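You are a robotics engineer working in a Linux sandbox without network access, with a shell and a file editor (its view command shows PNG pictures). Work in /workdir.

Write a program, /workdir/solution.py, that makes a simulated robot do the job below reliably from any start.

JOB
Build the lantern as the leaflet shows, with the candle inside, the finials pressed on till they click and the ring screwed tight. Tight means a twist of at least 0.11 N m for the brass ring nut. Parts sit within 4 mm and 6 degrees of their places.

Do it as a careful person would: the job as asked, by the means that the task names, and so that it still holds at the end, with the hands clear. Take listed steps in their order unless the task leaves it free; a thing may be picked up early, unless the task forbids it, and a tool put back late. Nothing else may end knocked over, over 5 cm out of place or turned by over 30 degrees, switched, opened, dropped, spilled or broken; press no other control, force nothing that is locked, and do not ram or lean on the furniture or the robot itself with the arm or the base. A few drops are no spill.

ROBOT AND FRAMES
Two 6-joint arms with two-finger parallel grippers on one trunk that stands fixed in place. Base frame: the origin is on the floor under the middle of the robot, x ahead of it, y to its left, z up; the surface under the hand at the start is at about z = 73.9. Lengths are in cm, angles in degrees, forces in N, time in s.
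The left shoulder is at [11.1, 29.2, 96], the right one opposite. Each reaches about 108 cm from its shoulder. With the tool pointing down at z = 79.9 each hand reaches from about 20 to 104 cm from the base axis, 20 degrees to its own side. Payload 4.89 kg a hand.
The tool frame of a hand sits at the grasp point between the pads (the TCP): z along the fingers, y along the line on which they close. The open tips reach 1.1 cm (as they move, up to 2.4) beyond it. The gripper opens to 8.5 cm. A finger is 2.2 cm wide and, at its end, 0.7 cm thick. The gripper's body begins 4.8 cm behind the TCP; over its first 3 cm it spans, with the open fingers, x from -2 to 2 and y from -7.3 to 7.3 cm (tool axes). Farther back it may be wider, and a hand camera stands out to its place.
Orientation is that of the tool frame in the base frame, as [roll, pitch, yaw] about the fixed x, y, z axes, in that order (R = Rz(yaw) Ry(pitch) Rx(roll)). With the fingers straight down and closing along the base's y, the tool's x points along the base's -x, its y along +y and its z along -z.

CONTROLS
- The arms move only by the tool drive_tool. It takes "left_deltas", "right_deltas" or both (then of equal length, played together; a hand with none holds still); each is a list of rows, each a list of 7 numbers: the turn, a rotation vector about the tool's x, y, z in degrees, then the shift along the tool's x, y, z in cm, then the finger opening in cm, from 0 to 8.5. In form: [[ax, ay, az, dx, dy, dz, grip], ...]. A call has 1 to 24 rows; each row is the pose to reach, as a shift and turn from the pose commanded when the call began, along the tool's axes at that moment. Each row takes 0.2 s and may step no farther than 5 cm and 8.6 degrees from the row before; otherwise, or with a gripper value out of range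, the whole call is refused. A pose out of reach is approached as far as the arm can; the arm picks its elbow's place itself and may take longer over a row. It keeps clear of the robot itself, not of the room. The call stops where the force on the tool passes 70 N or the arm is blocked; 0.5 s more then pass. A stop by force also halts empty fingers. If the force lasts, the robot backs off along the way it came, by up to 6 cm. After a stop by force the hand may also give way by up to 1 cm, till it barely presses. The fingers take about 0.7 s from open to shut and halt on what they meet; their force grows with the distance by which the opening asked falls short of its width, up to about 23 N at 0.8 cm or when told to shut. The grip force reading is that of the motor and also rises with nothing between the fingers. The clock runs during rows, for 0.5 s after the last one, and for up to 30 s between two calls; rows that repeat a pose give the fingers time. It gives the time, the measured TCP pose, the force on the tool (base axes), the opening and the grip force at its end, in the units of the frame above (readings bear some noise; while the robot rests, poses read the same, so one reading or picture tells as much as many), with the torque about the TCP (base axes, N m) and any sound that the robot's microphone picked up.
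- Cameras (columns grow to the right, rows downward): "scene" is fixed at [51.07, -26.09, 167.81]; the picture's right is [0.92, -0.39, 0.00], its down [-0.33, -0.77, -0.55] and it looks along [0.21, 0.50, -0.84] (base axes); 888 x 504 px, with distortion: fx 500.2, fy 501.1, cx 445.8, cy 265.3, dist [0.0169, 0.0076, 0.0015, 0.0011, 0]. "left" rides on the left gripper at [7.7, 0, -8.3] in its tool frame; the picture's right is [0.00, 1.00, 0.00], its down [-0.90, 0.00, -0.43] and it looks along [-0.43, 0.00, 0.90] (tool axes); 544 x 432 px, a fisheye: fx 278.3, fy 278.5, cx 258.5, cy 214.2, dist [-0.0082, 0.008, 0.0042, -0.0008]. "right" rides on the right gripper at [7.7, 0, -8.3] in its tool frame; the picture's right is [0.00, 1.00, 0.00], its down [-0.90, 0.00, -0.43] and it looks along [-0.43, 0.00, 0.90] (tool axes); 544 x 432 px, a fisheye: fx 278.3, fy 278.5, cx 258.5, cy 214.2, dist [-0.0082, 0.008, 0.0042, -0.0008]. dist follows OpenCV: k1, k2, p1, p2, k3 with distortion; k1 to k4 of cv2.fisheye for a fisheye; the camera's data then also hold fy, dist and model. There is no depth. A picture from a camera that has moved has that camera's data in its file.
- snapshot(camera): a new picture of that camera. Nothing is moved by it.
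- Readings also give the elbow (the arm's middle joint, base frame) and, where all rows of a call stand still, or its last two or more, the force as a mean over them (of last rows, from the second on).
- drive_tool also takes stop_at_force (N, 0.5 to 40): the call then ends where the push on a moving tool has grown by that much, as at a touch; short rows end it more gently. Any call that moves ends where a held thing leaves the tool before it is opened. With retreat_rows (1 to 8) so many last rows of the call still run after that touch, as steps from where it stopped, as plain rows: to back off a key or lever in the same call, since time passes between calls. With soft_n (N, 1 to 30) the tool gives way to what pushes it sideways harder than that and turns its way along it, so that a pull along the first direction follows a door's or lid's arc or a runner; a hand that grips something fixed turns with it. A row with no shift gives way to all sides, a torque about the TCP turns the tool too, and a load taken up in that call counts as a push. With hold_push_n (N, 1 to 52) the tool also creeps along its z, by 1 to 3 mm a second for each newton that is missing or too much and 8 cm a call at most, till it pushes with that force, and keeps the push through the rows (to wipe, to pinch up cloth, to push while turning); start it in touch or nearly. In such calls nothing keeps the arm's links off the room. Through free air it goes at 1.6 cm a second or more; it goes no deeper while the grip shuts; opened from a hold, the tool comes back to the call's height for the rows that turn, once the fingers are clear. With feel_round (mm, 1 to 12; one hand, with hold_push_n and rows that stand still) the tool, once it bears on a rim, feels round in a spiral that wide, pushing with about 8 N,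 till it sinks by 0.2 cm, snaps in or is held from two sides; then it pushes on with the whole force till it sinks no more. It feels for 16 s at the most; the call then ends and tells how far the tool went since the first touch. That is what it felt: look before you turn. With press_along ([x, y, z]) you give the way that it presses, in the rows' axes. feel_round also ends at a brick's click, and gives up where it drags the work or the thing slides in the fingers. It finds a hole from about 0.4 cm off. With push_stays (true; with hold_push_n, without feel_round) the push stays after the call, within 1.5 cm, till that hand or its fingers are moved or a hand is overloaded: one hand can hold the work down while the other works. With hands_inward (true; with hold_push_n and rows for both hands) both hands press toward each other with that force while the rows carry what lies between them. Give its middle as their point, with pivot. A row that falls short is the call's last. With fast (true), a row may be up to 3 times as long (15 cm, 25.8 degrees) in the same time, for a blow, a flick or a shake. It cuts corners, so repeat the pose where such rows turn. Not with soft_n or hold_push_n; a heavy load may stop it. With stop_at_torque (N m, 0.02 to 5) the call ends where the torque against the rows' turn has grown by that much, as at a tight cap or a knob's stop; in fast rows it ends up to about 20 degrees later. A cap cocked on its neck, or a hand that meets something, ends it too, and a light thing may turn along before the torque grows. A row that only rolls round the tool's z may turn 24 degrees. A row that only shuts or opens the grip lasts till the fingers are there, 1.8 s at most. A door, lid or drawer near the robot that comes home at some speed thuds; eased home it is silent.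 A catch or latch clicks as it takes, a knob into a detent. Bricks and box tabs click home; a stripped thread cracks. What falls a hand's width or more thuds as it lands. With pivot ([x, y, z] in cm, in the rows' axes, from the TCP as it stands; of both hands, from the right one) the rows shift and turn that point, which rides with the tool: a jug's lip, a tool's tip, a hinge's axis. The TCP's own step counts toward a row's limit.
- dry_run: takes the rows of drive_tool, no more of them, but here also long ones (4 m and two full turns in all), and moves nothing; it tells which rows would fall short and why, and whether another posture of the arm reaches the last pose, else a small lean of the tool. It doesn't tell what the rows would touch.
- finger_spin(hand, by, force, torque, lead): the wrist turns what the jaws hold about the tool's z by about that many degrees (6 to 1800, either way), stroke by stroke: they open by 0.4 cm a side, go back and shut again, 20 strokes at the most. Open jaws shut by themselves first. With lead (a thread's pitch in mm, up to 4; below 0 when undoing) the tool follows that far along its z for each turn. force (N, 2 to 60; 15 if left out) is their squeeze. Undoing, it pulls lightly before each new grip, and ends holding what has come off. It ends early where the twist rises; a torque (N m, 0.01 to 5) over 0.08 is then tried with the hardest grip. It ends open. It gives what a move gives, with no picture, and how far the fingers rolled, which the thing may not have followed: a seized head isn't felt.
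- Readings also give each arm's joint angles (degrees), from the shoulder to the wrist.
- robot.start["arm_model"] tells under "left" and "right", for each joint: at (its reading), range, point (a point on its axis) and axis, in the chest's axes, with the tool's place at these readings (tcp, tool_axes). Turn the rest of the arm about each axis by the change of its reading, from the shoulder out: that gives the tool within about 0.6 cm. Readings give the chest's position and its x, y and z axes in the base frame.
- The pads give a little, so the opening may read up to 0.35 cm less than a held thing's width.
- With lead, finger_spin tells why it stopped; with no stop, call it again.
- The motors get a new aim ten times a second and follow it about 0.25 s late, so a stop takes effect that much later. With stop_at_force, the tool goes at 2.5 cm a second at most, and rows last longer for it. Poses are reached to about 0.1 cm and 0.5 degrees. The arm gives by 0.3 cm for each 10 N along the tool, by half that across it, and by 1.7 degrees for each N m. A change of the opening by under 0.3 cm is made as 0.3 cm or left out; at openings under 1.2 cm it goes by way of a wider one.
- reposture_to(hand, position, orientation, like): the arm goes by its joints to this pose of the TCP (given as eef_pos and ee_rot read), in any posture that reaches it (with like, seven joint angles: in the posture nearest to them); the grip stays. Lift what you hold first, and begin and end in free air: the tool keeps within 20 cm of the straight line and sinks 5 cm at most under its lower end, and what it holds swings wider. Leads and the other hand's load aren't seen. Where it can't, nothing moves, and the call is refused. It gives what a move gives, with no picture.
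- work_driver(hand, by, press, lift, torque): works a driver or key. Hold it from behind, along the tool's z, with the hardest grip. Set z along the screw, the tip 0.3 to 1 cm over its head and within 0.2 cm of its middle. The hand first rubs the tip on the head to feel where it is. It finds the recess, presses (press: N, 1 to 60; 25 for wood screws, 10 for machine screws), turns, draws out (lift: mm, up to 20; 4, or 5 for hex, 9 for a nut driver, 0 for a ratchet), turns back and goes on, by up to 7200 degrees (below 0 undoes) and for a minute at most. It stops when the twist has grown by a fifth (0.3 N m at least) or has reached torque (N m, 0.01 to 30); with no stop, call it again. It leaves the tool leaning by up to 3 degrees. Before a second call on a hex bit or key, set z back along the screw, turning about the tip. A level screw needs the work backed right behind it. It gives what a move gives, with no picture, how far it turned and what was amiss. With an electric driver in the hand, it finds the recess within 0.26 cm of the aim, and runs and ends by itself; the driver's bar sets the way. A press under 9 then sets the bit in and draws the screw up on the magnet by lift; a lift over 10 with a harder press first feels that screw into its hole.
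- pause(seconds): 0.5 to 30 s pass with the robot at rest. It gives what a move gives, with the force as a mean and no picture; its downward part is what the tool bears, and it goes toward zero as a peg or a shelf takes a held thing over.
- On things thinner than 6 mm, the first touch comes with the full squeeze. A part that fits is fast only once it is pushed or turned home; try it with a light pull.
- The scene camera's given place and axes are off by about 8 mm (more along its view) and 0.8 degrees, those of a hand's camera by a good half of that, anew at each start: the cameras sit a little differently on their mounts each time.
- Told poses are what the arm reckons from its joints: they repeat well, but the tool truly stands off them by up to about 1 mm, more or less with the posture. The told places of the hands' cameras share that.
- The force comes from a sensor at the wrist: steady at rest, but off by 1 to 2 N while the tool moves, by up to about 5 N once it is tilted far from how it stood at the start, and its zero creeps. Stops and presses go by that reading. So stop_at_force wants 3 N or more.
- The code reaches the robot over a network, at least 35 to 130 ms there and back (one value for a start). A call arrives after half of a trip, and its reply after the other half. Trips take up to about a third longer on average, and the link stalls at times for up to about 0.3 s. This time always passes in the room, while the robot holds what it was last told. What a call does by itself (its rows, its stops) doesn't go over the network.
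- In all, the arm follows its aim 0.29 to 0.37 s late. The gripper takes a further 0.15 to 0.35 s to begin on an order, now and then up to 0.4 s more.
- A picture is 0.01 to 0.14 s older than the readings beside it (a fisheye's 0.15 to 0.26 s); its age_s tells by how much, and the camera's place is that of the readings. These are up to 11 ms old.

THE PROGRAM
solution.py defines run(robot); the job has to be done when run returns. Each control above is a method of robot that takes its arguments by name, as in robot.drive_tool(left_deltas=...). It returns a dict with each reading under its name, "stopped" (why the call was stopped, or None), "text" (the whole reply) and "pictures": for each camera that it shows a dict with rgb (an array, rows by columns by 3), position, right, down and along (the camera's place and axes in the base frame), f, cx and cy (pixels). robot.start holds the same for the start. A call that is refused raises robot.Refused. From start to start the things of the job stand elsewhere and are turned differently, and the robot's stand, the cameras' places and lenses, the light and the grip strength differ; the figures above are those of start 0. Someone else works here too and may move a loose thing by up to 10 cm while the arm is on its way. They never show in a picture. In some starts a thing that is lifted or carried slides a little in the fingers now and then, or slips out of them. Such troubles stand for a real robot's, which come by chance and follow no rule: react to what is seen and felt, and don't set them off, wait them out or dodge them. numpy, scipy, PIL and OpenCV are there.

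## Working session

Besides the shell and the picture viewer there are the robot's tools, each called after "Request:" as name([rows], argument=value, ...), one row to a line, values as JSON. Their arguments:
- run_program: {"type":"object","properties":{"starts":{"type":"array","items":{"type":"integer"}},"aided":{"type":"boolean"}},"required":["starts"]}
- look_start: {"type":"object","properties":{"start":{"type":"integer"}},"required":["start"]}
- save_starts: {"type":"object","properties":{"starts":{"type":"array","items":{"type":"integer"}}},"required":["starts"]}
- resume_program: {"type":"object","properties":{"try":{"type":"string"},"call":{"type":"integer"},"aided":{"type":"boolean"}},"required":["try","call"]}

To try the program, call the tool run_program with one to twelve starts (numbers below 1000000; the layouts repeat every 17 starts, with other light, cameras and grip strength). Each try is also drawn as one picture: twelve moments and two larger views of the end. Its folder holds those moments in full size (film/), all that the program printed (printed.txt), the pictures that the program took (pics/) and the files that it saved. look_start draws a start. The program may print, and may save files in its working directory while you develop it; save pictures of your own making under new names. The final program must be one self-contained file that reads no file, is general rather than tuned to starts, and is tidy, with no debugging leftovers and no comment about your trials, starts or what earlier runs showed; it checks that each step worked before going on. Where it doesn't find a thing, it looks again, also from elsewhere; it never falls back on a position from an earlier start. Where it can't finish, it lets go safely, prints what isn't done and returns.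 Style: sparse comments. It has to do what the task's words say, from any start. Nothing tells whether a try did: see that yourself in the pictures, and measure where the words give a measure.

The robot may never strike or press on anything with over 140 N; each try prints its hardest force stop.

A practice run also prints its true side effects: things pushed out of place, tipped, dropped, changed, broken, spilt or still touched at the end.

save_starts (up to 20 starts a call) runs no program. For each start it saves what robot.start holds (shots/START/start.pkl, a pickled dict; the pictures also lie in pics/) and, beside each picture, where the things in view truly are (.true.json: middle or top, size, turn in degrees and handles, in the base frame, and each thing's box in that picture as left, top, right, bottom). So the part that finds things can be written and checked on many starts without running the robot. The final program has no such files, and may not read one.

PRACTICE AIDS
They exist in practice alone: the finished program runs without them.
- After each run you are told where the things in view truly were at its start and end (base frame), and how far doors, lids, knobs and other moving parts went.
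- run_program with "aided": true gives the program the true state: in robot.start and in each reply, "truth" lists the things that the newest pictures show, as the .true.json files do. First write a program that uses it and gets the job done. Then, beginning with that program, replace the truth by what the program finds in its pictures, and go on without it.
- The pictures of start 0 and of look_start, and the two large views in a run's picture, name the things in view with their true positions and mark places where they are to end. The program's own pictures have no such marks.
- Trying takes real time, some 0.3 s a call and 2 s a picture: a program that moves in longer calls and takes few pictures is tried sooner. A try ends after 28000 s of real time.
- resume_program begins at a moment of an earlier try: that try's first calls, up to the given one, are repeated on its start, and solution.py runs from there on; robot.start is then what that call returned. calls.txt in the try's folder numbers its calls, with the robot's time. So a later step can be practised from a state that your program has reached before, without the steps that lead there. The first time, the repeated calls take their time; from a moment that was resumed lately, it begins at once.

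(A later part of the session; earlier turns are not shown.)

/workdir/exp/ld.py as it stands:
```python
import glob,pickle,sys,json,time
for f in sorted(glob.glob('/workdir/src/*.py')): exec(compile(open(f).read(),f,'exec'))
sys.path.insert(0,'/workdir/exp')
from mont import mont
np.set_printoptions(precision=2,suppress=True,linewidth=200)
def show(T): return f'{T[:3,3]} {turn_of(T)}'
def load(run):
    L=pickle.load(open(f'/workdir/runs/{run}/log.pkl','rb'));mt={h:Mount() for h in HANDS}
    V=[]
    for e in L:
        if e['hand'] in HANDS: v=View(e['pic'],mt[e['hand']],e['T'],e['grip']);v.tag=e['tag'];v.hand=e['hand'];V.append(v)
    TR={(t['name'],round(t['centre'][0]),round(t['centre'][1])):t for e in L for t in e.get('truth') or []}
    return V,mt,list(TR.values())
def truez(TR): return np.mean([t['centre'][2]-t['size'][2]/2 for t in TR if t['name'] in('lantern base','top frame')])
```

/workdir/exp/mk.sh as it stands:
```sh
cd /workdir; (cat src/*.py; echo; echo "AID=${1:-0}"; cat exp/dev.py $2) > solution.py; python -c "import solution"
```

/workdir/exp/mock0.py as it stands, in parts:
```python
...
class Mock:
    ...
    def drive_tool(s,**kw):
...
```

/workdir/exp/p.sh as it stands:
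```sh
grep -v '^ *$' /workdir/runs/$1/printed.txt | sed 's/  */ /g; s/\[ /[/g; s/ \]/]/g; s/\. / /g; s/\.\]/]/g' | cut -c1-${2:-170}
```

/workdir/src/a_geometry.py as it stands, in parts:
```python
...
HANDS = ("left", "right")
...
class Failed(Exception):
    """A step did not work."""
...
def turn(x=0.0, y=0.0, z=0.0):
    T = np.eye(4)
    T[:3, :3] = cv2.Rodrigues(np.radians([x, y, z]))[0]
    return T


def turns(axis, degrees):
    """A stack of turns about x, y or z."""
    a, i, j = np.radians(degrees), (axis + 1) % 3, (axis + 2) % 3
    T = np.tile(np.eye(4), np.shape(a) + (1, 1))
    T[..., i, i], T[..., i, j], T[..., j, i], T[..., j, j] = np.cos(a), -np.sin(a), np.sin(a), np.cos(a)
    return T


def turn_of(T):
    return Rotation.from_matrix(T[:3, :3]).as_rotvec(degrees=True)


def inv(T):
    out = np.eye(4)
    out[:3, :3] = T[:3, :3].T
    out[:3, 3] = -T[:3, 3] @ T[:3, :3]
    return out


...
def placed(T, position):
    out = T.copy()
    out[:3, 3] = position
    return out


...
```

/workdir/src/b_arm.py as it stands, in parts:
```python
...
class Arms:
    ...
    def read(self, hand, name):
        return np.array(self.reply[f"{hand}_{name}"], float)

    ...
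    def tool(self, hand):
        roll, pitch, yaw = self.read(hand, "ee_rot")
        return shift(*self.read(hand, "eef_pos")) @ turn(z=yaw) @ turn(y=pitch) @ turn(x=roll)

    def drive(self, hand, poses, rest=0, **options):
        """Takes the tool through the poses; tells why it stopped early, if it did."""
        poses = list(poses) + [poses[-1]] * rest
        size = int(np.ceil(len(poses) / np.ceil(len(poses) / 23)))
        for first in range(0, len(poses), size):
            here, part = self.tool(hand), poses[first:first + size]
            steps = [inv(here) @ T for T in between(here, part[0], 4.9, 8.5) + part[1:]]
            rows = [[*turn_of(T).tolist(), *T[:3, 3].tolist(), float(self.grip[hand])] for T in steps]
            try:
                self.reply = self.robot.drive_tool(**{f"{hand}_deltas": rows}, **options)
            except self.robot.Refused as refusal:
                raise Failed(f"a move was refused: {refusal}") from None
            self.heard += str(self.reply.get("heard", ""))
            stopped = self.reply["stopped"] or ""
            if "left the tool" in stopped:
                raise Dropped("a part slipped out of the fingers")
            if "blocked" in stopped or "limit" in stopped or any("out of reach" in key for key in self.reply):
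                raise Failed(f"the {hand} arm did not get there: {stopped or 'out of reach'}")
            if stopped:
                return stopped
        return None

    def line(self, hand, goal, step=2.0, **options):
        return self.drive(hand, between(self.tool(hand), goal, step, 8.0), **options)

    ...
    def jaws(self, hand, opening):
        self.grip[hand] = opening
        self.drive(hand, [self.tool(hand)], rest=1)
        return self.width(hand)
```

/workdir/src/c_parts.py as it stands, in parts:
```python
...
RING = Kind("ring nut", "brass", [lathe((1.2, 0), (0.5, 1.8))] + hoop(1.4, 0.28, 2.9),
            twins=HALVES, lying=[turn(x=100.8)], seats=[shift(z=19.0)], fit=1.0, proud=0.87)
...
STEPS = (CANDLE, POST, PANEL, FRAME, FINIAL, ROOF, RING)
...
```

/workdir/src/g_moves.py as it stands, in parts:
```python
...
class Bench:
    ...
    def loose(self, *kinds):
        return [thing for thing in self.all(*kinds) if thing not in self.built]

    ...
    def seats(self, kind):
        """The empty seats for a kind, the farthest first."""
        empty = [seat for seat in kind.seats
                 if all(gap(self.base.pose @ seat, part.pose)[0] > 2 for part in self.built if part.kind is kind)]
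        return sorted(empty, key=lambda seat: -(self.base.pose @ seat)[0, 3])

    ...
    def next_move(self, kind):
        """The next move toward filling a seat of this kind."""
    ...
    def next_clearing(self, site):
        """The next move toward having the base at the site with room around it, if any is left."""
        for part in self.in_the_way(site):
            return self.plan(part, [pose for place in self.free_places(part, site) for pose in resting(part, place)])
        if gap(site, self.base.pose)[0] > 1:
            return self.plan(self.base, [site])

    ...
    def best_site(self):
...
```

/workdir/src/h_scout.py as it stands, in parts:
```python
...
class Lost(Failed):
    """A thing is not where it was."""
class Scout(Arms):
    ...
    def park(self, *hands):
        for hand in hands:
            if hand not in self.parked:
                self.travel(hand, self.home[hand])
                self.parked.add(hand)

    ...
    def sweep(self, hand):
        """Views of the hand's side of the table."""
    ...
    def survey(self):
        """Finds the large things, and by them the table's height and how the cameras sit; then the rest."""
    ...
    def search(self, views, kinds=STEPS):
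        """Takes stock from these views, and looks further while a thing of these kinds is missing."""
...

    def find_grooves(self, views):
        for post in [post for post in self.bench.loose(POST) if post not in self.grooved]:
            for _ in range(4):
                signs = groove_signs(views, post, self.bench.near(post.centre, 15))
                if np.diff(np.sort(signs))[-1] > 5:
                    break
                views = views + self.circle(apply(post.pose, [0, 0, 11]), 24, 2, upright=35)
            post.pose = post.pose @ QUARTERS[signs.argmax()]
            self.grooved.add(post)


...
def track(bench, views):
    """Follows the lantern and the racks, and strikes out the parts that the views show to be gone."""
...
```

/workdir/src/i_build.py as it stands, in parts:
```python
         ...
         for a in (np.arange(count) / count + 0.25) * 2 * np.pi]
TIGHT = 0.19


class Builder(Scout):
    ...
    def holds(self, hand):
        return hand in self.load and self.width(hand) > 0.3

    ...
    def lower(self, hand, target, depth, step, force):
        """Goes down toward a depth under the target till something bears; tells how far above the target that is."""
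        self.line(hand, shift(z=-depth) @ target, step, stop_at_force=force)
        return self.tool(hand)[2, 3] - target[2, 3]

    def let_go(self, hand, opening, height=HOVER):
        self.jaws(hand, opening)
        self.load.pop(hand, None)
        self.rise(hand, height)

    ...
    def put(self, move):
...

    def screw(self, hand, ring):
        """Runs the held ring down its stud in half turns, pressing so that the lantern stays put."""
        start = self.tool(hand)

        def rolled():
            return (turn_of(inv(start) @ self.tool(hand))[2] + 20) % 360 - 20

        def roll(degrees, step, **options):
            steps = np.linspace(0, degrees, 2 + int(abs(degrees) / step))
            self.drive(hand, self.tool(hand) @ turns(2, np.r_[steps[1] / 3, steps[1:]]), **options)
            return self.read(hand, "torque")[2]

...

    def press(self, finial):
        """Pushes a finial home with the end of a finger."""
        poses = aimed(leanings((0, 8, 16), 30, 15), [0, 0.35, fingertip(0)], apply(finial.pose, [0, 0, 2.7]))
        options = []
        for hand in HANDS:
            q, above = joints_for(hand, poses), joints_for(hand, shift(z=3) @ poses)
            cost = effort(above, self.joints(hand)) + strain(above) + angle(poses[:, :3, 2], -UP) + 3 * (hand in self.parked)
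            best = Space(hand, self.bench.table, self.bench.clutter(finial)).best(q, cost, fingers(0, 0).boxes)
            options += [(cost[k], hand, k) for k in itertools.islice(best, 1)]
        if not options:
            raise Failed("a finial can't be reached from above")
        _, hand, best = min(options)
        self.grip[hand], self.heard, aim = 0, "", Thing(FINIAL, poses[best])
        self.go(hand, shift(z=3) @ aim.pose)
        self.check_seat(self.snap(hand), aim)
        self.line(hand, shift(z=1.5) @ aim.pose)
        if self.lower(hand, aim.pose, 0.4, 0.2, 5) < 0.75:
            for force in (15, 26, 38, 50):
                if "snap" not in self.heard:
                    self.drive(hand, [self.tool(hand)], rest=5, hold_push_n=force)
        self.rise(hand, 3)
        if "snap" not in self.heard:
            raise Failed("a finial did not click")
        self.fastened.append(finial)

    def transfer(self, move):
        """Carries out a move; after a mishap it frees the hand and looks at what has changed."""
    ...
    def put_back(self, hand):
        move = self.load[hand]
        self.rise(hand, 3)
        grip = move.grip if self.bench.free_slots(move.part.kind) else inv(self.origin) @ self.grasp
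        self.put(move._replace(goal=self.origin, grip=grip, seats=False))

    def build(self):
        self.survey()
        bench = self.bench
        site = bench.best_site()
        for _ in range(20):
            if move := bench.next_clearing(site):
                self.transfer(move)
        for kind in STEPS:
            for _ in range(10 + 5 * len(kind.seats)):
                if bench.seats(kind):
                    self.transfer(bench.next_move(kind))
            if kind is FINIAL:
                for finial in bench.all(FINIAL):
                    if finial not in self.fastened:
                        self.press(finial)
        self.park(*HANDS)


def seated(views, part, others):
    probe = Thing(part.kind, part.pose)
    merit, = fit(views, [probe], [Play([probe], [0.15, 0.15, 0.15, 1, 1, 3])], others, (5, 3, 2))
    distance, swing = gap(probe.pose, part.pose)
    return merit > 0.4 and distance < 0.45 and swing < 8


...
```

```bash
cd /workdir && python - <<'EOF'
import re
s=open('src/i_build.py').read()
a=s.index('    def screw(self'); b=s.index('    def press(self')
s=s[:a]+'''    def roll(self, hand, degrees, step, **options):
        steps = np.linspace(0, degrees, 2 + int(abs(degrees) / step))
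        return self.drive(hand, self.tool(hand) @ turns(2, np.r_[steps[1] / 3, steps[1:]]), **options)

    def screw(self, hand, ring):
        """Runs the held ring down its stud in half turns, pressing so that the lantern stays put."""
        start, slack = self.tool(hand), self.read(hand, "torque")[2]

        def rolled():
            return (turn_of(inv(start) @ self.tool(hand))[2] + 20) % 360 - 20

        def gets_tight():
            self.roll(hand, 2, 1, rest=2, hold_push_n=14)
            return self.read(hand, "torque")[2] - slack > TIGHT

        for _ in range(50):
            if rolled() > 175:
                regrip = placed(start @ turn(z=rolled() - 180), np.r_[start[:2, 3], self.tool(hand)[2, 3]])
                self.jaws(hand, 5.0)
                self.roll(hand, -180, 22)
                self.line(hand, regrip)
                slack = self.read(hand, "torque")[2]
                if abs(self.jaws(hand, 0) - self.load[hand].hold.width) > 0.3:
                    raise Lost("the ring has come off its stud")
            elif self.roll(hand, 180 - rolled(), 9, hold_push_n=10, stop_at_torque=0.07) and any(gets_tight() for _ in range(25)):
                break
        else:
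            raise Failed("the ring does not get tight")
        if start[2, 3] - self.tool(hand)[2, 3] < RING.proud / 2:
            self.call("finger_spin", hand=hand, by=-1800, lead=-PITCH)
            raise Failed("the ring went on askew")
        self.roll(hand, -4, 1, hold_push_n=3)  # back to the middle of the roof's play
        ring.pose = ring.pose @ turn(z=-rolled())
        self.fastened.append(ring)

'''+s[b:]
s=s.replace("TIGHT = 0.19\n","TIGHT = 0.21  # N m\nPITCH = 1.2  # mm\n")
a=s.index('    def build(self'); b=s.index('def seated(')
s=s[:a]+'''    def free_hands(self):
        for hand in HANDS:
            if self.holds(hand):
                with contextlib.suppress(Failed):
                    self.put_back(hand)
            if self.holds(hand):
                with contextlib.suppress(Failed):
                    self.lower(hand, self.tool(hand), self.tool(hand)[2, 3] - self.bench.table.height, 0.4, 4)
            if hand in self.load:
                self.let_go(hand, self.load[hand].hold.opening, 8)

    def undone(self):
        tasks = [f"{len(self.bench.seats(kind))} x {kind.name} to place" for kind in STEPS if self.bench.seats(kind)]
        return tasks + [f"a {part.kind.name} to fasten" for part in self.unfastened()]

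    def unfastened(self):
        return [part for part in self.bench.built if part.kind.proud and part not in self.fastened]

    def advance(self, site):
        """Does the next thing that is left to do."""
        bench = self.bench
        if self.unfastened():
            self.press(self.unfastened()[0])
        elif not bench.built and (move := bench.next_clearing(site)):
            self.transfer(move)
        else:
            self.transfer(bench.next_move(next(kind for kind in STEPS if bench.seats(kind))))

    def build(self):
        self.survey()
        site, patience = self.bench.best_site(), 100
        while self.undone() and patience > 0:
            patience -= 1
            try:
                self.advance(site)
            except Failed as trouble:
                print(f"Setback: {trouble}.")
                patience -= 8
                self.free_hands()
                self.review()
                if not self.bench.built:
                    site = self.bench.best_site()
        self.park(*HANDS)
        print("Not done:", self.undone())


'''+s[b:]
open('src/i_build.py','w').write(s)

s=open('src/b_arm.py').read()
s=s.replace('''            try:
                self.reply = self.robot.drive_tool(**{f"{hand}_deltas": rows}, **options)
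            except self.robot.Refused as refusal:
                raise Failed(f"a move was refused: {refusal}") from None
            self.heard += str(self.reply.get("heard", ""))
''','''            self.call("drive_tool", **{f"{hand}_deltas": rows}, **options)
''')
s=s.replace('''    def drive(self, hand, poses''','''    def call(self, control, **arguments):
        try:
            self.reply = getattr(self.robot, control)(**arguments)
        except self.robot.Refused as refusal:
            raise Failed(f"a move was refused: {refusal}") from None
        self.heard += str(self.reply.get("heard", ""))

    def drive(self, hand, poses''')
open('src/b_arm.py','w').write(s)

s=open('src/h_scout.py').read()
s=s.replace('''    def find_grooves(self''','''    def review(self):
        """Takes stock of all the loose parts anew."""
        views = self.sweep("right") + self.sweep("left")
        track(self.bench, views)
        for thing in self.bench.loose(*STEPS):
            self.bench.things.remove(thing)
        self.search(views)

    def find_grooves(self''')
open('src/h_scout.py','w').write(s)
EOF
sh exp/mk.sh 0
```

```text
(no output)
```

Request:
run_program(starts=[1,2,3,4,5,6])

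```text
start 1: the program ran to its end; ended at 2529 s after 1313 calls; force stops 0; side effects: none; picture: runs/025_start1/film.png
truly, at the start (base frame, cm): lantern base middle [77.6, -45.3, 75.1], turned -127.0 degrees; grooved post middle [99.1, -17.7, 81.6], turned -127.0 degrees; lantern panel middle [68.7, -53.7, 80.0], turned -36.0 degrees; grooved post middle [95.8, -22.2, 81.6], turned 53.0 degrees; lantern panel middle [66.0, -57.5, 80.0], turned -36.0 degrees; grooved post middle [92.4, -26.7, 81.6], turned -37.0 degrees; lantern panel middle [63.3, -61.2, 80.0], turned -36.0 degrees; grooved post middle [89.0, -31.1, 81.6], turned 143.0 degrees; lantern panel middle [60.6, -64.9, 80.0], turned -36.0 degrees; battery candle middle [99.3, -2.0, 76.7], turned 102.0 degrees; top frame middle [50.1, -49.0, 74.4], turned -53.0 degrees; lantern roof middle [42.9, -69.8, 76.9], turned 164.0 degrees; pointed finial middle [66.8, -39.5, 74.7], turned -133.0 degrees; pointed finial middle [88.5, -15.5, 74.7], turned 135.0 degrees; pointed finial middle [82.0, -27.1, 74.7], turned 96.0 degrees; pointed finial middle [92.3, -37.5, 74.7], turned -128.0 degrees
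truly, at the end (base frame, cm): lantern base middle [64.3, -84.9, 75.1], turned -16.0 degrees; grooved post middle [58.9, -88.0, 82.2], turned -15.0 degrees; lantern panel middle [68.5, -86.0, 81.8], turned 75.0 degrees; grooved post middle [61.2, -79.4, 82.2], turned -106.0 degrees; lantern panel middle [65.3, -80.6, 81.8], turned -16.0 degrees; grooved post middle [67.4, -90.3, 82.2], turned 74.0 degrees; lantern panel middle [60.0, -83.6, 81.8], turned -105.0 degrees; grooved post middle [69.7, -81.8, 82.2], turned 164.0 degrees; lantern panel middle [63.1, -89.1, 81.8], turned -16.0 degrees; battery candle middle [64.4, -84.9, 77.7], turned -26.0 degrees; top frame middle [50.1, -49.0, 74.4], turned -53.0 degrees; lantern roof middle [42.9, -69.8, 76.9], turned 164.0 degrees; pointed finial middle [66.8, -39.5, 74.7], turned -133.0 degrees; pointed finial middle [88.5, -15.5, 74.7], turned 135.0 degrees; pointed finial middle [82.0, -27.1, 74.7], turned 96.0 degrees; pointed finial middle [92.4, -37.6, 74.7], turned -110.0 degrees

start 2: the program ran to its end; ended at 2328 s after 1316 calls; force stops 0; side effects: none; picture: runs/025_start2/film.png
truly, at the start (base frame, cm): lantern base middle [79.9, -3.1, 76.2], turned 14.0 degrees; grooved post middle [82.4, 32.4, 82.7], turned -72.0 degrees; lantern panel middle [86.5, -29.4, 81.1], turned -26.0 degrees; grooved post middle [84.2, 27.1, 82.7], turned 108.0 degrees; lantern panel middle [84.5, -33.6, 81.1], turned -26.0 degrees; grooved post middle [85.9, 21.8, 82.7], turned 18.0 degrees; lantern panel middle [82.5, -37.7, 81.1], turned -26.0 degrees; grooved post middle [87.7, 16.5, 82.7], turned -162.0 degrees; lantern panel middle [80.5, -41.9, 81.1], turned -26.0 degrees; battery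 candle middle [59.0, -18.5, 77.8], turned 170.0 degrees; top frame middle [68.5, -25.1, 75.5], turned 168.0 degrees; lantern roof middle [61.6, -39.9, 78.0], turned 104.0 degrees; pointed finial middle [72.3, 11.5, 75.8], turned -97.0 degrees; pointed finial middle [60.6, -2.1, 75.8], turned 112.0 degrees; pointed finial middle [100.1, 34.9, 75.8], turned 148.0 degrees; pointed finial middle [90.8, 7.9, 75.8], turned -3.0 degrees
truly, at the end (base frame, cm): lantern base middle [79.7, -3.1, 76.2], turned 15.0 degrees; grooved post middle [85.8, -6.0, 83.3], turned 105.0 degrees; lantern panel middle [84.6, -1.8, 82.9], turned 104.0 degrees; grooved post middle [76.1, -8.7, 83.3], turned 15.0 degrees; lantern panel middle [80.9, -7.3, 82.9], turned 16.0 degrees; grooved post middle [73.2, 0.7, 83.5], turned -165.0 degrees; lantern panel middle [74.9, -4.4, 82.9], turned 106.0 degrees; grooved post middle [83.6, 2.5, 83.4], turned -165.0 degrees; lantern panel middle [79.3, 1.4, 83.2], turned 14.0 degrees; battery candle middle [79.8, -3.1, 78.8], turned 129.0 degrees; top frame middle [77.6, -0.7, 89.7], turned 38.0 degrees; lantern roof middle [61.6, -39.9, 78.0], turned 104.0 degrees; pointed finial middle [72.3, 11.5, 75.8], turned -97.0 degrees; pointed finial middle [60.6, -2.1, 75.8], turned 112.0 degrees; pointed finial middle [100.1, 34.9, 75.8], turned 148.0 degrees; pointed finial middle [90.8, 7.9, 75.8], turned -3.0 degrees

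start 3: the program ran to its end; ended at 2435 s after 1278 calls; force stops 0; side effects: none; picture: runs/025_start3/film.png
truly, at the start (base frame, cm): lantern base middle [88.0, 6.3, 74.9], turned 83.0 degrees; grooved post middle [89.2, 48.1, 81.4], turned -97.0 degrees; lantern panel middle [92.1, -12.5, 79.8], turned -3.0 degrees; grooved post middle [88.5, 42.6, 81.4], turned 83.0 degrees; lantern panel middle [91.9, -17.1, 79.8], turned -3.0 degrees; grooved post middle [87.9, 37.0, 81.4], turned -7.0 degrees; lantern panel middle [91.7, -21.7, 79.8], turned -3.0 degrees; grooved post middle [87.2, 31.5, 81.4], turned 173.0 degrees; lantern panel middle [91.5, -26.3, 79.8], turned -3.0 degrees; battery candle middle [74.0, 19.6, 76.5], turned 51.0 degrees; top frame middle [74.8, -14.6, 74.2], turned -158.0 degrees; lantern roof middle [75.6, -36.0, 76.8], turned -92.0 degrees; pointed finial middle [78.9, 35.7, 74.5], turned -48.0 degrees; pointed finial middle [74.3, 39.0, 74.5], turned -111.0 degrees; pointed finial middle [97.4, 49.7, 74.5], turned 89.0 degrees; pointed finial middle [84.8, 23.0, 74.5], turned 137.0 degrees
truly, at the end (base frame, cm): lantern base middle [70.3, 13.0, 74.9], turned -179.0 degrees; grooved post middle [65.9, 17.4, 82.0], turned -89.0 degrees; lantern panel middle [65.9, 13.0, 81.6], turned 90.0 degrees; grooved post middle [66.0, 8.6, 82.0], turned 1.0 degrees; lantern panel middle [70.4, 17.5, 81.6], turned 1.0 degrees; grooved post middle [74.8, 8.7, 82.0], turned 90.0 degrees; lantern panel middle [70.4, 8.6, 81.6], turned -179.0 degrees; grooved post middle [74.7, 17.5, 82.0], turned 180.0 degrees; lantern panel middle [74.7, 13.0, 81.6], turned 91.0 degrees; battery candle middle [70.4, 13.1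, 77.5], turned 148.0 degrees; top frame middle [70.3, 13.1, 87.8], turned 90.0 degrees; lantern roof middle [75.6, -36.0, 76.8], turned -92.0 degrees; pointed finial middle [74.7, 17.5, 89.7], turned 56.0 degrees; pointed finial middle [66.0, 8.6, 89.7], turned -157.0 degrees; pointed finial middle [74.8, 8.7, 89.7], turned 53.0 degrees; brass ring nut middle [71.2, -0.7, 74.4], turned -25.0 degrees

start 4: the program ran to its end; ended at 2717 s after 1335 calls; force stops 0; side effects: none; picture: runs/025_start4/film.png
truly, at the start (base frame, cm): lantern base middle [80.1, 9.6, 74.5], turned -135.0 degrees; grooved post middle [90.0, 41.6, 81.0], turned -101.0 degrees; lantern panel middle [86.1, -12.6, 79.4], turned -1.0 degrees; grooved post middle [89.0, 36.1, 81.0], turned 79.0 degrees; lantern panel middle [86.1, -17.2, 79.4], turned -1.0 degrees; grooved post middle [87.9, 30.6, 81.0], turned -11.0 degrees; lantern panel middle [86.0, -21.8, 79.4], turned -1.0 degrees; grooved post middle [86.9, 25.1, 81.0], turned 169.0 degrees; lantern panel middle [86.0, -26.4, 79.4], turned -1.0 degrees; battery candle middle [98.8, 33.7, 76.1], turned 133.0 degrees; top frame middle [71.3, -8.8, 73.8], turned 176.0 degrees; lantern roof middle [69.1, -28.4, 76.3], turned 71.0 degrees; pointed finial middle [74.0, 50.4, 74.1], turned 119.0 degrees; pointed finial middle [67.2, 54.3, 74.1], turned -82.0 degrees; pointed finial middle [77.4, 39.4, 74.1], turned 39.0 degrees; pointed finial middle [72.2, 26.8, 74.1], turned 137.0 degrees
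truly, at the end (base frame, cm): lantern base middle [69.6, 9.4, 74.5], turned 176.0 degrees; grooved post middle [74.3, 13.5, 81.6], turned 176.0 degrees; lantern panel middle [69.9, 13.8, 81.2], turned 176.0 degrees; grooved post middle [73.7, 4.8, 81.6], turned 86.0 degrees; lantern panel middle [69.4, 5.0, 81.2], turned -4.0 degrees; grooved post middle [65.5, 14.2, 81.6], turned -95.0 degrees; lantern panel middle [65.2, 9.8, 81.2], turned 86.0 degrees; grooved post middle [64.9, 5.4, 81.6], turned -5.0 degrees; lantern panel middle [74.0, 9.2, 81.2], turned 87.0 degrees; battery candle middle [69.6, 9.4, 77.1], turned 0.0 degrees; top frame middle [69.6, 9.5, 87.4], turned -4.0 degrees; lantern roof middle [69.1, -10.3, 76.3], turned 85.0 degrees; pointed finial middle [64.9, 5.4, 89.2], turned 172.0 degrees; pointed finial middle [74.3, 13.5, 89.2], turned 61.0 degrees; pointed finial middle [65.5, 14.2, 89.2], turned 75.0 degrees; pointed finial middle [73.7, 4.8, 89.2], turned -153.0 degrees

start 5: the program ran to its end; ended at 2277 s after 1101 calls; force stops 0; side effects: la post2 on the floor; picture: runs/025_start5/film.png
truly, at the start (base frame, cm): lantern base middle [90.3, 11.9, 76.1], turned -91.0 degrees; grooved post middle [94.6, 47.5, 82.6], turned -107.0 degrees; lantern panel middle [93.4, -11.4, 81.0], turned 6.0 degrees; grooved post middle [93.0, 42.2, 82.6], turned 73.0 degrees; lantern panel middle [93.8, -16.0, 81.0], turned 6.0 degrees; grooved post middle [91.4, 36.8, 82.6], turned -17.0 degrees; lantern panel middle [94.3, -20.5, 81.0], turned 6.0 degrees; grooved post middle [89.8, 31.4, 82.6], turned 163.0 degrees; lantern panel middle [94.7, -25.1, 81.0], turned 6.0 degrees; battery candle middle [86.3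, 0.0, 77.7], turned 166.0 degrees; top frame middle [72.5, 2.2, 75.4], turned 21.0 degrees; lantern roof middle [80.6, -21.6, 77.9], turned 13.0 degrees; pointed finial middle [72.2, 14.9, 75.7], turned 148.0 degrees; pointed finial middle [75.3, 44.1, 75.7], turned 22.0 degrees; pointed finial middle [83.6, 40.7, 75.7], turned 25.0 degrees; pointed finial middle [81.5, 22.6, 75.7], turned 137.0 degrees
truly, at the end (base frame, cm): lantern base middle [74.1, -15.4, 76.1], turned -173.0 degrees; grooved post middle [78.0, -10.4, 83.2], turned -173.0 degrees; lantern panel middle [84.5, -12.1, 80.1], turned 6.0 degrees; grooved post middle [70.0, -21.0, 83.3], turned 7.0 degrees; lantern panel middle [86.9, -18.2, 78.2], turned 49.0 degrees; grooved post middle [43.2, -15.7, 2.0], turned 155.0 degrees; lantern panel middle [77.3, -20.8, 82.9], turned -18.0 degrees; grooved post middle [87.7, -22.1, 77.9], turned 68.0 degrees; lantern panel middle [74.9, -16.0, 80.6], turned -78.0 degrees; battery candle middle [74.1, -15.4, 78.7], turned 105.0 degrees; top frame middle [72.5, 2.2, 75.4], turned 21.0 degrees; lantern roof middle [83.0, -36.0, 77.9], turned 0.0 degrees; pointed finial middle [72.2, 14.9, 75.7], turned 148.0 degrees; pointed finial middle [75.3, 44.1, 75.7], turned 22.0 degrees; pointed finial middle [83.6, 40.7, 75.7], turned 25.0 degrees; pointed finial middle [81.5, 22.6, 75.7], turned 137.0 degrees

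start 6: the program ran to its end; ended at 1078 s after 517 calls; force stops 0; side effects: none; picture: runs/025_start6/film.png
truly, at the start (base frame, cm): lantern base middle [82.4, 22.1, 75.0], turned -85.0 degrees; grooved post middle [83.3, 52.3, 81.5], turned -74.0 degrees; lantern panel middle [90.9, -6.3, 79.9], turned 9.0 degrees; grooved post middle [84.9, 46.9, 81.5], turned 106.0 degrees; lantern panel middle [91.6, -10.8, 79.9], turned 9.0 degrees; grooved post middle [86.4, 41.5, 81.5], turned 16.0 degrees; lantern panel middle [92.2, -15.4, 79.9], turned 9.0 degrees; grooved post middle [88.0, 36.2, 81.5], turned -164.0 degrees; lantern panel middle [92.9, -19.9, 79.9], turned 9.0 degrees; battery candle middle [72.4, 37.8, 76.6], turned 177.0 degrees; top frame middle [83.6, 3.6, 74.3], turned 10.0 degrees; lantern roof middle [91.9, -29.8, 76.8], turned -58.0 degrees; pointed finial middle [90.7, 61.4, 74.6], turned -119.0 degrees; pointed finial middle [64.7, 55.7, 74.6], turned -170.0 degrees; pointed finial middle [72.6, 31.9, 74.6], turned -169.0 degrees; pointed finial middle [74.2, 4.4, 74.6], turned -16.0 degrees
truly, at the end (base frame, cm): lantern base middle [77.9, -6.7, 75.0], turned -171.0 degrees; grooved post middle [72.9, -2.9, 82.1], turned -81.0 degrees; lantern panel middle [73.5, -7.3, 81.7], turned -81.0 degrees; grooved post middle [74.2, -11.6, 82.1], turned 7.0 degrees; lantern panel middle [77.2, -2.3, 81.7], turned 8.0 degrees; grooved post middle [82.9, -10.4, 82.1], turned 100.0 degrees; lantern panel middle [82.2, -6.0, 81.7], turned 98.0 degrees; lantern panel middle [78.6, -11.1, 81.7], turned 8.0 degrees; battery candle middle [77.9, -6.6, 77.6], turned -98.0 degrees; top frame middle [77.9, -6.6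, 87.9], turned 8.0 degrees; lantern roof middle [77.9, -6.5, 90.6], turned 9.0 degrees; pointed finial middle [81.6, -1.6, 89.7], turned 103.0 degrees; pointed finial middle [74.2, -11.6, 89.7], turned -158.0 degrees; pointed finial middle [82.9, -10.4, 89.7], turned -170.0 degrees; pointed finial middle [72.9, -2.9, 89.7], turned 163.0 degrees; brass ring nut middle [77.9, -6.5, 94.9], turned 124.0 degrees
```

```bash
cd /workdir && for i in 1 2 3 4 5 6; do echo "== $i"; sh exp/p.sh 025_start$i 130 | grep -n -E "Setback|SEARCHED|site|Not done|Error|END|not fin" | head -14; done
```

```text
== 1
1:SEARCHED 107.4 28 missing []
2:site [78 -45] 159
3:site [64 -85] 158
4:site [64 -85] 160
5:site [52 -81] 172
6:site [74 -19] 179
10:Setback: no candle is found that can be brought to its place.
33:SEARCHED 222.5 46 missing []
34:site [64 -85] 95
35:site [64 -85] 95
36:site [64 -85] 95
37:site [52 -81] 118
38:site [74 -19] 125
51: #52Setback: the post is not where it was.
== 2
1:SEARCHED 58.5 16 missing []
2:site [80 -3] 104
3:site [76 -6] 109
4:site [77 -4] 109
5:site [70 7] 117
6:site [72 7] 117
26:Setback: a part slipped out of the fingers.
28:SEARCHED 221.2 38 missing []
49:Setback: a part slipped out of the fingers.
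51:SEARCHED 348.0 52 missing []
148:Setback: the top frame does not go in.
154:SEARCHED 613.7 96 missing []
199:Setback: the top frame does not go in.
206:SEARCHED 750.0 120 missing []
== 3
1:SEARCHED 99.7 20 missing []
2:site [88 6] 261
3:site [73 3] 109
4:site [71 -13] 111
5:site [73 3] 111
6:site [70 13] 108
39: #35Setback: the post sits askew in the fingers.
56:SEARCHED 401.5 65 missing []
188:Setback: the finial does not go in.
191:SEARCHED 902.4 126 missing []
201:Setback: the finial has not stayed in its seat.
209:SEARCHED 1039.1 155 missing []
210:Setback: no finial is found that can be brought to its place.
217:SEARCHED 1213.4 196 missing ['finial']
== 4
1:SEARCHED 90.0 18 missing []
2:site [80 10] 161
3:site [70 10] 107
4:site [71 9] 112
5:site [69 -6] 118
6:site [71 -3] 118
162:Setback: the ring went on askew.
164:SEARCHED 1171.1 119 missing ['ring nut']
165:Setback: no ring nut is found that can be brought to its place.
166:SEARCHED 1314.4 155 missing ['ring nut']
167:Setback: no ring nut is found that can be brought to its place.
175:SEARCHED 1460.1 191 missing ['ring nut']
176:Setback: no ring nut is found that can be brought to its place.
177:SEARCHED 1604.0 227 missing ['ring nut']
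== 5
1:SEARCHED 103.2 22 missing []
2:site [90 12] 368
3:site [75 -2] 115
4:site [77 -2] 116
5:site [75 -16] 110
6:site [75 4] 121
98:Setback: the base is not where it was.
103:Setback: the panel rack is not where it was.
121:SEARCHED 669.7 100 missing ['panel']
122:Setback: no panel is found that can be brought to its place.
139:SEARCHED 829.1 136 missing ['panel']
140:Setback: no panel is found that can be brought to its place.
156:SEARCHED 989.4 172 missing ['panel']
157:Setback: no panel is found that can be brought to its place.
== 6
1:SEARCHED 100.5 22 missing []
2:site [82 22] 319
3:site [78 -7] 114
4:site [76 7] 119
5:site [78 4] 118
6:site [74 17] 161
85:Setback: the fingers missed the finial.
87:SEARCHED 517.2 65 missing []
204:Not done: []
205:END cpu 57
```

```bash
cd /workdir && sh exp/p.sh 025_start4 130 | sed -n '148,164p'; echo; sh exp/p.sh 025_start6 130 | sed -n '170,204p'; echo;  sh exp/p.sh 025_start5 130 | sed -n '62,104p'
```

```text
 c404 push_n10,at_torq0.07 d[-0.05 -0.05 -0.05] z96.75 F[1 -1 8] M0.03 w0.56 
 c409 push_n10,at_torq0.07 d[0.04 0.05 -0.05] z96.67 F[-2 1 9] M0.03 w0.56 
 c414 push_n10,at_torq0.07 d[0.01 0.05 -0.06] z96.65 F[0 3 9] M0.03 w0.56 
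 c419 push_n10,at_torq0.07 d[0.06 -0.01 -0.06] z96.65 F[-1 1 9] M0.03 w0.56 
 c424 push_n10,at_torq0.07 d[0.04 -0.02 -0.01] z96.66 F[-0 0 10] M0.03 w0.56 
 c429 push_n10,at_torq0.07 STOP d[0.02 0.03 -0.03] z96.69 F[0 0 0] M-0.07 w0.53 
 c430 push_n14 d[0.01 0 -0.03] z96.66 F[-2 1 14] M0.08 w0.53 
 c431 push_n14 d[0.02 0 0] z96.66 F[-2 1 14] M0.11 w0.56 
 c432 push_n14 d[0.01 0 0] z96.66 F[-2 1 14] M0.12 w0.53 
 c433 push_n14 d[-0.01 -0.01 -0.01] z96.65 F[-1 1 14] M0.12 w0.56 
 c434 push_n14 d[0.02 -0.02 0] z96.65 F[-2 1 15] M0.14 w0.56 
 c435 push_n14 d[0 0.02 0] z96.65 F[-2 1 14] M0.16 w0.56 
 c436 push_n14 d[-0.03 0.01 0] z96.65 F[-1 -0 15] M0.18 w0.56 
 c437 push_n14 d[0 0 0] z96.65 F[-0 -0 15] M0.2 w0.56 
Setback: the ring went on askew.
 c442 at_forc4 STOP d[0.53 -0.39 5.56] z82.90 F[0 0 1] M0.0 w0.56 
SEARCHED 1171.1 119 missing ['ring nut']

 #102 seated True [0.83] [0.01 0.04 -0.01] 0.2
MOVE t828.9 c418 ring nut left cost 10.1 lean 36/65 [73 51 74]->[73 15 75] relay
 #103 place [-0 0.08 0] 1.1 [0.74]
 c428 at_forc4 STOP d[-0.01 -0.01 1.68] z75.79 F[1 0 3] M0.0 w2.27 
MOVE t858.0 c430 ring nut right cost 3.5 lean 0/0 [73 15 76]->[78 -7 94] 
 #104 place [0.15 0.11 0] 6.7 [0.59]
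 #105 place [-0.07 -0.04 0] 5.1 [0.7]
 #106 place [0.04 -0.01 -0] 1.7 [0.68]
 #107 grip [0 0.01 0.01][-0 0 -0] [0.9]
 lantern [0 0.06 -0.01] 0.2 0.94 0.94
 c447 push_n10,at_torq0.07 d[0.05 -0.07 -0.19] z97.40 F[2 -0 9] M0.04 w0.58 
 c452 push_n10,at_torq0.07 d[0.08 -0.1 -0.09] z97.30 F[-1 0 9] M0.01 w0.58 
 c457 push_n10,at_torq0.07 d[0.07 -0.04 -0.07] z97.27 F[-0 0 10] M0.03 w0.58 
 c462 push_n10,at_torq0.07 d[0.04 -0.03 -0.05] z97.32 F[-0 0 8] M0.04 w0.58 
 c467 push_n10,at_torq0.07 d[-0.01 0.04 -0.06] z97.30 F[-1 1 10] M0.04 w0.58 
 c472 push_n10,at_torq0.07 d[-0.01 0.03 -0.05] z97.24 F[-1 0 10] M0.01 w0.58 
 c477 push_n10,at_torq0.07 d[-0.05 0.08 -0.09] z97.15 F[-1 1 9] M0.02 w0.58 
 c482 push_n10,at_torq0.07 d[-0.01 0.08 -0.07] z97.15 F[-1 1 10] M0.03 w0.58 
 c487 push_n10,at_torq0.07 d[0 0.09 -0.06] z97.11 F[-1 0 10] M0.04 w0.58 
 c492 push_n10,at_torq0.07 d[0.08 -0.03 -0.07] z97.02 F[-1 0 10] M0.03 w0.58 
 c497 push_n10,at_torq0.07 d[0.02 -0.04 -0.06] z96.95 F[1 -0 10] M0.02 w0.58 
 c502 push_n10,at_torq0.07 STOP d[-0.04 0.11 -0.04] z96.86 F[-0 0 1] M-0.05 w0.58 
 c503 push_n14 d[0 -0.02 -0.01] z96.85 F[-1 0 13] M0.09 w0.58 
 c504 push_n14 d[0.02 0.02 0] z96.85 F[-2 0 15] M0.16 w0.58 
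 c505 push_n14 d[0.01 -0.01 0] z96.85 F[-1 -0 15] M0.15 w0.58 
 c506 push_n14 d[0.02 0.02 0] z96.85 F[-2 -0 15] M0.15 w0.58 
 c507 push_n14 d[0.02 -0.01 -0.02] z96.83 F[-1 0 13] M0.17 w0.58 
 c508 push_n14 d[0.01 0.01 0] z96.83 F[-1 -0 15] M0.17 w0.58 
 c509 push_n14 d[0.01 0.01 0] z96.83 F[-1 0 13] M0.18 w0.58 
 c510 push_n14 d[0 -0.01 -0.01] z96.82 F[-1 0 13] M0.18 w0.58 
 c511 push_n14 d[0 0 0] z96.82 F[0 1 15] M0.2 w0.58 
 c512 push_n14 d[-0.02 -0.02 0.01] z96.83 F[-0 1 15] M0.23 w0.58 
 c513 push_n3 d[0.02 0.03 0.01] z96.84 F[-0 1 3] M-0.06 w0.58 
 #108 seated True [0.61] [0.11 0.04 0.01] 1.4
Not done: []

 c177 at_forc4 STOP d[-0.02 -0 2.44] z99.54 F[-0 0 1] M0.01 w0.59 
 #48 grip [0 -0.01 -0.02][-0 -0 0.1] [0.91]
 lantern [-0.06 0.02 -0.02] 0.8 0.93 0.62
 c181 at_forc4 STOP d[-0.01 0.02 2.46] z99.52 F[1 0 1] M0.0 w0.59 
 #49 grip [0.06 -0.03 -0.02][0 -0.1 -0.1] [0.91]
 lantern [-0.1 0.05 -0.01] 1.1 0.92 0.8
 c185 at_forc4 STOP d[-0.06 0.03 2.48] z99.53 F[0 -0 1] M0.01 w0.59 
 #50 grip [-0.02 -0 -0.05][0 -0.1 0.1] [0.86]
 lantern [0.07 -0.05 0.01] 0.4 0.92 0.49
 c189 at_forc4 STOP d[0.05 -0.02 2.5] z99.51 F[0 0 1] M0.01 w0.59 
 #51 grip [0.08 0.05 0.89][-0.1 -1.2 -0] [0.85]
 lantern [0.02 -0.01 -0.01] 0.5 0.92 0.42
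 c194 at_forc7 STOP d[0.06 -0.05 0.5] z89.19 F[1 0 0] M0.03 w0.59 
 #52 seated True [0.79] [0.02 -0.01 -0.03] 0.0
MOVE t402.2 c197 panel right cost 4.4 lean 8/8 [94 -21 81]->[75 -20 77] 
 #53 place [0.04 0.04 0] 0.2 [0.93]
 #54 grip [0.08 0.07 -0.09][-0.3 0.8 0.3] [0.9]
 lantern [0.15 0.16 -0] 0.0 0.96 0.23
 c208 at_forc7 STOP d[-0.05 -0.04 2.81] z90.08 F[1 -1 -1] M0.03 w0.59 
 c209 at_forc12 STOP d[-0.07 -0.03 1.61] z88.88 F[-0 -0 1] M0.04 w0.59 
 #55 grip [-0.05 -0.05 -0.3][-0 -0 -0.2] [0.34]
 lantern [0 -0.04 0.02] 0.1 0.95 0.31
 c214 at_forc7 STOP d[-0.07 -0.06 1.09] z88.07 F[-0 -1 1] M0.06 w0.59 
 c215 at_forc12 STOP d[-0.01 0 1.08] z88.06 F[1 -1 1] M0.05 w0.59 
 #56 seated True [0.74] [-0 -0.26 0.01] 0.9
MOVE t446.9 c218 panel right cost 4.4 lean 8/8 [94 -16 81]->[75 -12 77] 
 #57 place [0.02 0.02 -0] 0.2 [0.96]
 #58 grip [0.1 0.1 0.03][-0.1 0 -0.2] [0.84]
 lantern [0.14 -0.09 0.01] 0.5 0.95 0.81
 c229 at_forc7 STOP d[-0.1 0 2.42] z89.83 F[-1 -1 2] M0.04 w0.59 thud, thud
 c230 at_forc12 STOP d[-0.04 -0.04 2.39] z89.80 F[-1 -0 2] M0.01 w0.59 
 #59 grip [-0.01 -0.02 0][0.1 0.1 -0.4] [0.7]
 lantern [0.13 -0.09 -0] 1.4 0.68 0.27
 c235 at_forc7 STOP d[-0.01 -0.03 2.37] z89.78 F[0 -1 2] M0.04 w0.59 
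 c236 at_forc12 STOP d[-0.01 0.05 2.34] z89.75 F[0 -1 2] M0.03 w0.59 
 #60 grip [0.01 -0.04 -0][0.4 0 0.3] [0.73]
Setback: the base is not where it was.
 #61 grip [0 -0.01 0][0 0 0.2] [0.75]
 lantern [0.03 0.05 -0.01] 0.0 0.86 0.8
 c243 at_forc4 STOP d[0.04 -0.02 4.04] z89.76 F[-0 -1 -0] M0.03 w0.59 
 #62 grip [-0.02 -0 -0.1][-0 0.1 0] [0.48]
Setback: the panel rack is not where it was.
 #63 grip [0.01 0 0.1][-0 -0 0] [0.47]
```

```bash
cd /workdir && sh exp/p.sh 025_start5 130 | sed -n '22,62p'; cat exp/v.py; cat exp/plot.py; python exp/v.py 025_start5 "42 43 44 47 51 52" 1.3 3
```

```text
MOVE t215.8 c94 post left cost 5.0 lean 30/30 [90 31 83]->[79 -20 76] 
 #30 place [0.06 -0.05 -0] 1.6 [0.65]
 #31 grip [0.07 0.06 -0.07][0.2 0.2 0] [0.76]
 lantern [-0.14 -0.12 -0] 0.5 0.93 0.0
 c105 at_forc4 STOP d[-0.05 -0.04 0.35] z87.65 F[-2 0 -2] M0.02 w2.19 
 #32 seated True [0.67] [-0.06 -0.02 -0.07] 0.9
MOVE t245.1 c108 post left cost 4.0 lean 10/10 [95 47 83]->[79 -12 76] 
 #33 place [0.05 -0.01 -0] 0.4 [0.58]
 #34 grip [0.01 0.03 -0.11][0.1 -0.2 0] [0.67]
 lantern [-0.02 -0 0.04] 0.2 0.94 0.77
 c118 at_forc4 STOP d[0.05 0.04 0.31] z87.74 F[-1 -0 -1] M0.02 w2.19 
 #35 seated True [0.76] [0 -0.01 -0] 0.3
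MOVE t272.2 c121 post left cost 3.5 lean 0/0 [91 37 83]->[70 -12 76] 
 #36 place [-0.02 0.04 -0] 0.8 [0.75]
 #37 grip [-0.04 0.07 0][0 0.1 0.1] [0.53]
 lantern [0.04 0.06 -0.02] 0.2 0.89 0.69
 c132 at_forc4 STOP d[0.01 0.02 0.26] z87.79 F[0 -0 0] M0.03 w2.19 
 #38 seated True [0.75] [-0.06 -0.09 -0.03] 0.3
MOVE t301.5 c135 post left cost 4.0 lean 10/10 [93 42 83]->[71 -20 76] 
 #39 place [0.03 -0.04 -0] 0.2 [0.46]
 #40 grip [0.05 0.08 -0.02][0.3 0.4 0.1] [0.71]
 lantern [-0.03 -0.15 -0.01] 0.0 0.93 0.83
 c146 at_forc4 STOP d[0.03 0.04 0.31] z87.79 F[-0 -0 -1] M0.03 w2.19 
 #41 seated True [0.85] [0.07 0.05 -0.03] 0.2
MOVE t329.0 c149 panel right cost 4.4 lean 8/8 [95 -25 81]->[79 -16 77] 
 #42 place [0.02 0.02 -0] 0.4 [0.94]
 #43 grip [0.15 0.06 0.36][0.3 -1.1 -0.3] [0.96]
 lantern [-0 0.05 -0.07] 0.3 0.93 0.88
 c161 at_forc4 STOP d[0.03 0 2.45] z99.47 F[-0 0 2] M0.0 w0.59 
 #44 grip [-0.04 -0.01 0.11][-0.1 0.5 0.1] [0.92]
 lantern [-0.06 0.02 -0.02] 0.5 0.97 0.88
 c165 at_forc4 STOP d[-0.02 -0 2.43] z99.53 F[0 1 1] M0.01 w0.59 
 #45 grip [-0.05 0.02 0][-0 -0.1 -0.1] [0.96]
 lantern [-0.06 -0.04 -0.02] 1.0 0.93 0.65
 c169 at_forc4 STOP d[-0.01 0.06 2.44] z99.52 F[0 0 1] M0.03 w0.59 
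 #46 grip [0.01 0.01 0.03][0.1 -0 -0] [0.91]
 lantern [-0 0.01 0.01] 0.2 0.93 0.62
 c173 at_forc4 STOP d[0.04 -0.04 2.39] z99.51 F[0 0 1] M0.01 w0.59 
 #47 grip [-0.01 -0.01 0.01][-0 -0 -0] [0.89]
 lantern [-0.07 -0.03 -0.03] 0.5 0.91 0.63
 c177 at_forc4 STOP d[-0.02 -0 2.44] z99.54 F[-0 0 1] M0.01 w0.59 
exec(open('/workdir/exp/plot.py').read())
# run, indices, scale, columns, [kind name to crop on, radius px]
L=log(sys.argv[1]);idx=list(eval(sys.argv[2]));sc=float(sys.argv[3]);ims=[]
for i,v in zip(idx,views(L,idx)):
    crop=None
    if len(sys.argv)>5: crop=(apply(v.tool,[0,0,float(sys.argv[5])]),int(sys.argv[6]))
    ims.append(over(v,[],sc,label=f"{i} {L[i]['tag']}",crop=crop))
mont(ims,'v/a.png',int(sys.argv[4]))
exec(open('/workdir/exp/ld.py').read())
KINDS={k.name:k for k in (BASE,LEAFLET,*RACKS,*STEPS)}
def world(s):
    F=pickle.load(open('/workdir/exp/found.pkl','rb'))[s]
    t=Table.__new__(Table);t.pose,t.half=F['table']
    return t,[Thing(KINDS[n],P) for n,P in F['things']]
def draw(t,things,label='',S=3.2,extra=()):
    im=np.full((int(105*S),int(150*S),3),255,np.uint8)
    px=lambda p:np.c_[(90-p[:,1])*S,(135-p[:,0])*S]
    cv2.fillConvexPoly(im,cv2.convexHull(px(apply(t.pose,block(*t.half,0))).astype(np.int32)),(190,210,240))
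    col=dict(dark=(90,40,20),pale=(220,170,60),white=(255,255,255),brass=(255,0,0),oak=(150,120,80))
    for a in sorted(things,key=lambda a:a.centre[2]):
        im[paint(im.shape[:2],a.kind,lambda c:px(apply(a.pose,c)))>0]=col[a.kind.colour]
    for a in extra: cv2.polylines(im,[cv2.convexHull(px(apply(a.pose,a.kind.shape.corners)).astype(np.int32))],True,(0,160,0),1)
    for y in(-42,42): cv2.circle(im,tuple(px(np.array([[6,y]]))[0].astype(int)),int(87*S),(0,0,0),1)
    cv2.putText(im,str(label),(5,15),0,.5,(0,0,0));return im
if __name__=='__main__' and sys.argv[0].endswith('plot.py'):
    mont([draw(*world(s),s) for s in pickle.load(open('exp/found.pkl','rb'))],'v/a.png',4)
def log(run): return pickle.load(open(f'/workdir/runs/{run}/log.pkl','rb'))
def state(e):
    t=Table.__new__(Table);t.pose,t.half=e['table'];th=[Thing(KINDS[n],P.copy()) for n,P,_ in e['things']]
    b=Bench(t,th);b.built=[a for a,x in zip(th,e['things']) if x[2]];return b
def views(L,idx):
    mt={}
    for h,(P,tint) in L[-1]['mt'].items(): mt[h]=Mount();mt[h].pose,mt[h].tint=P,tint
    out=[]
    for i in idx:
        e=L[i];p=dict(e['pic']);p['rgb']=cv2.imdecode(p['rgb'],1);out.append(View(p,mt[e['hand']],e['T'],e['grip']))
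    return out
def over(v,things=(),sc=1.,others=(),label='',crop=None):
    im=cv2.resize(v.picture['rgb'],None,fx=sc,fy=sc,interpolation=cv2.INTER_CUBIC if sc>1 else cv2.INTER_AREA)
    for t in things:
        for p in (v.project(apply(t.pose,Edges(v,t,others).points))+.5)*sc: cv2.circle(im,tuple(p.astype(int)),int(sc>1.5),(0,255,0),-1)
    if crop is not None:
        c=(v.project(crop[0])*sc).astype(int);r=crop[1];im=np.pad(im,((r,r),(r,r),(0,0)));c=np.clip(c,0,[im.shape[1]-2*r,im.shape[0]-2*r]);im=im[c[1]:c[1]+2*r,c[0]:c[0]+2*r].copy()
    cv2.putText(im,str(label),(4,14),0,.5,(255,255,0));return imTraceback (most recent call last):
  File "/workdir/exp/v.py", line 3, in <module>
    L=log(sys.argv[1]);idx=list(eval(sys.argv[2]));sc=float(sys.argv[3]);ims=[]
                                ~~~~^^^^^^^^^^^^^
  File "<string>", line 1
    42 43 44 47 51 52
       ^^
SyntaxError: invalid syntax
```

View /workdir/v/a.png

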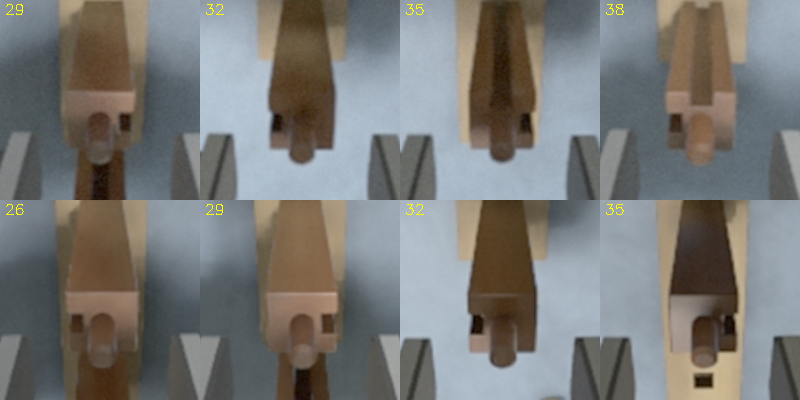

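```bash
cd /workdir && python exp/v.py 025_start5 "32,41,44,50,51,52" 1 3
```

```text
(no output)
```

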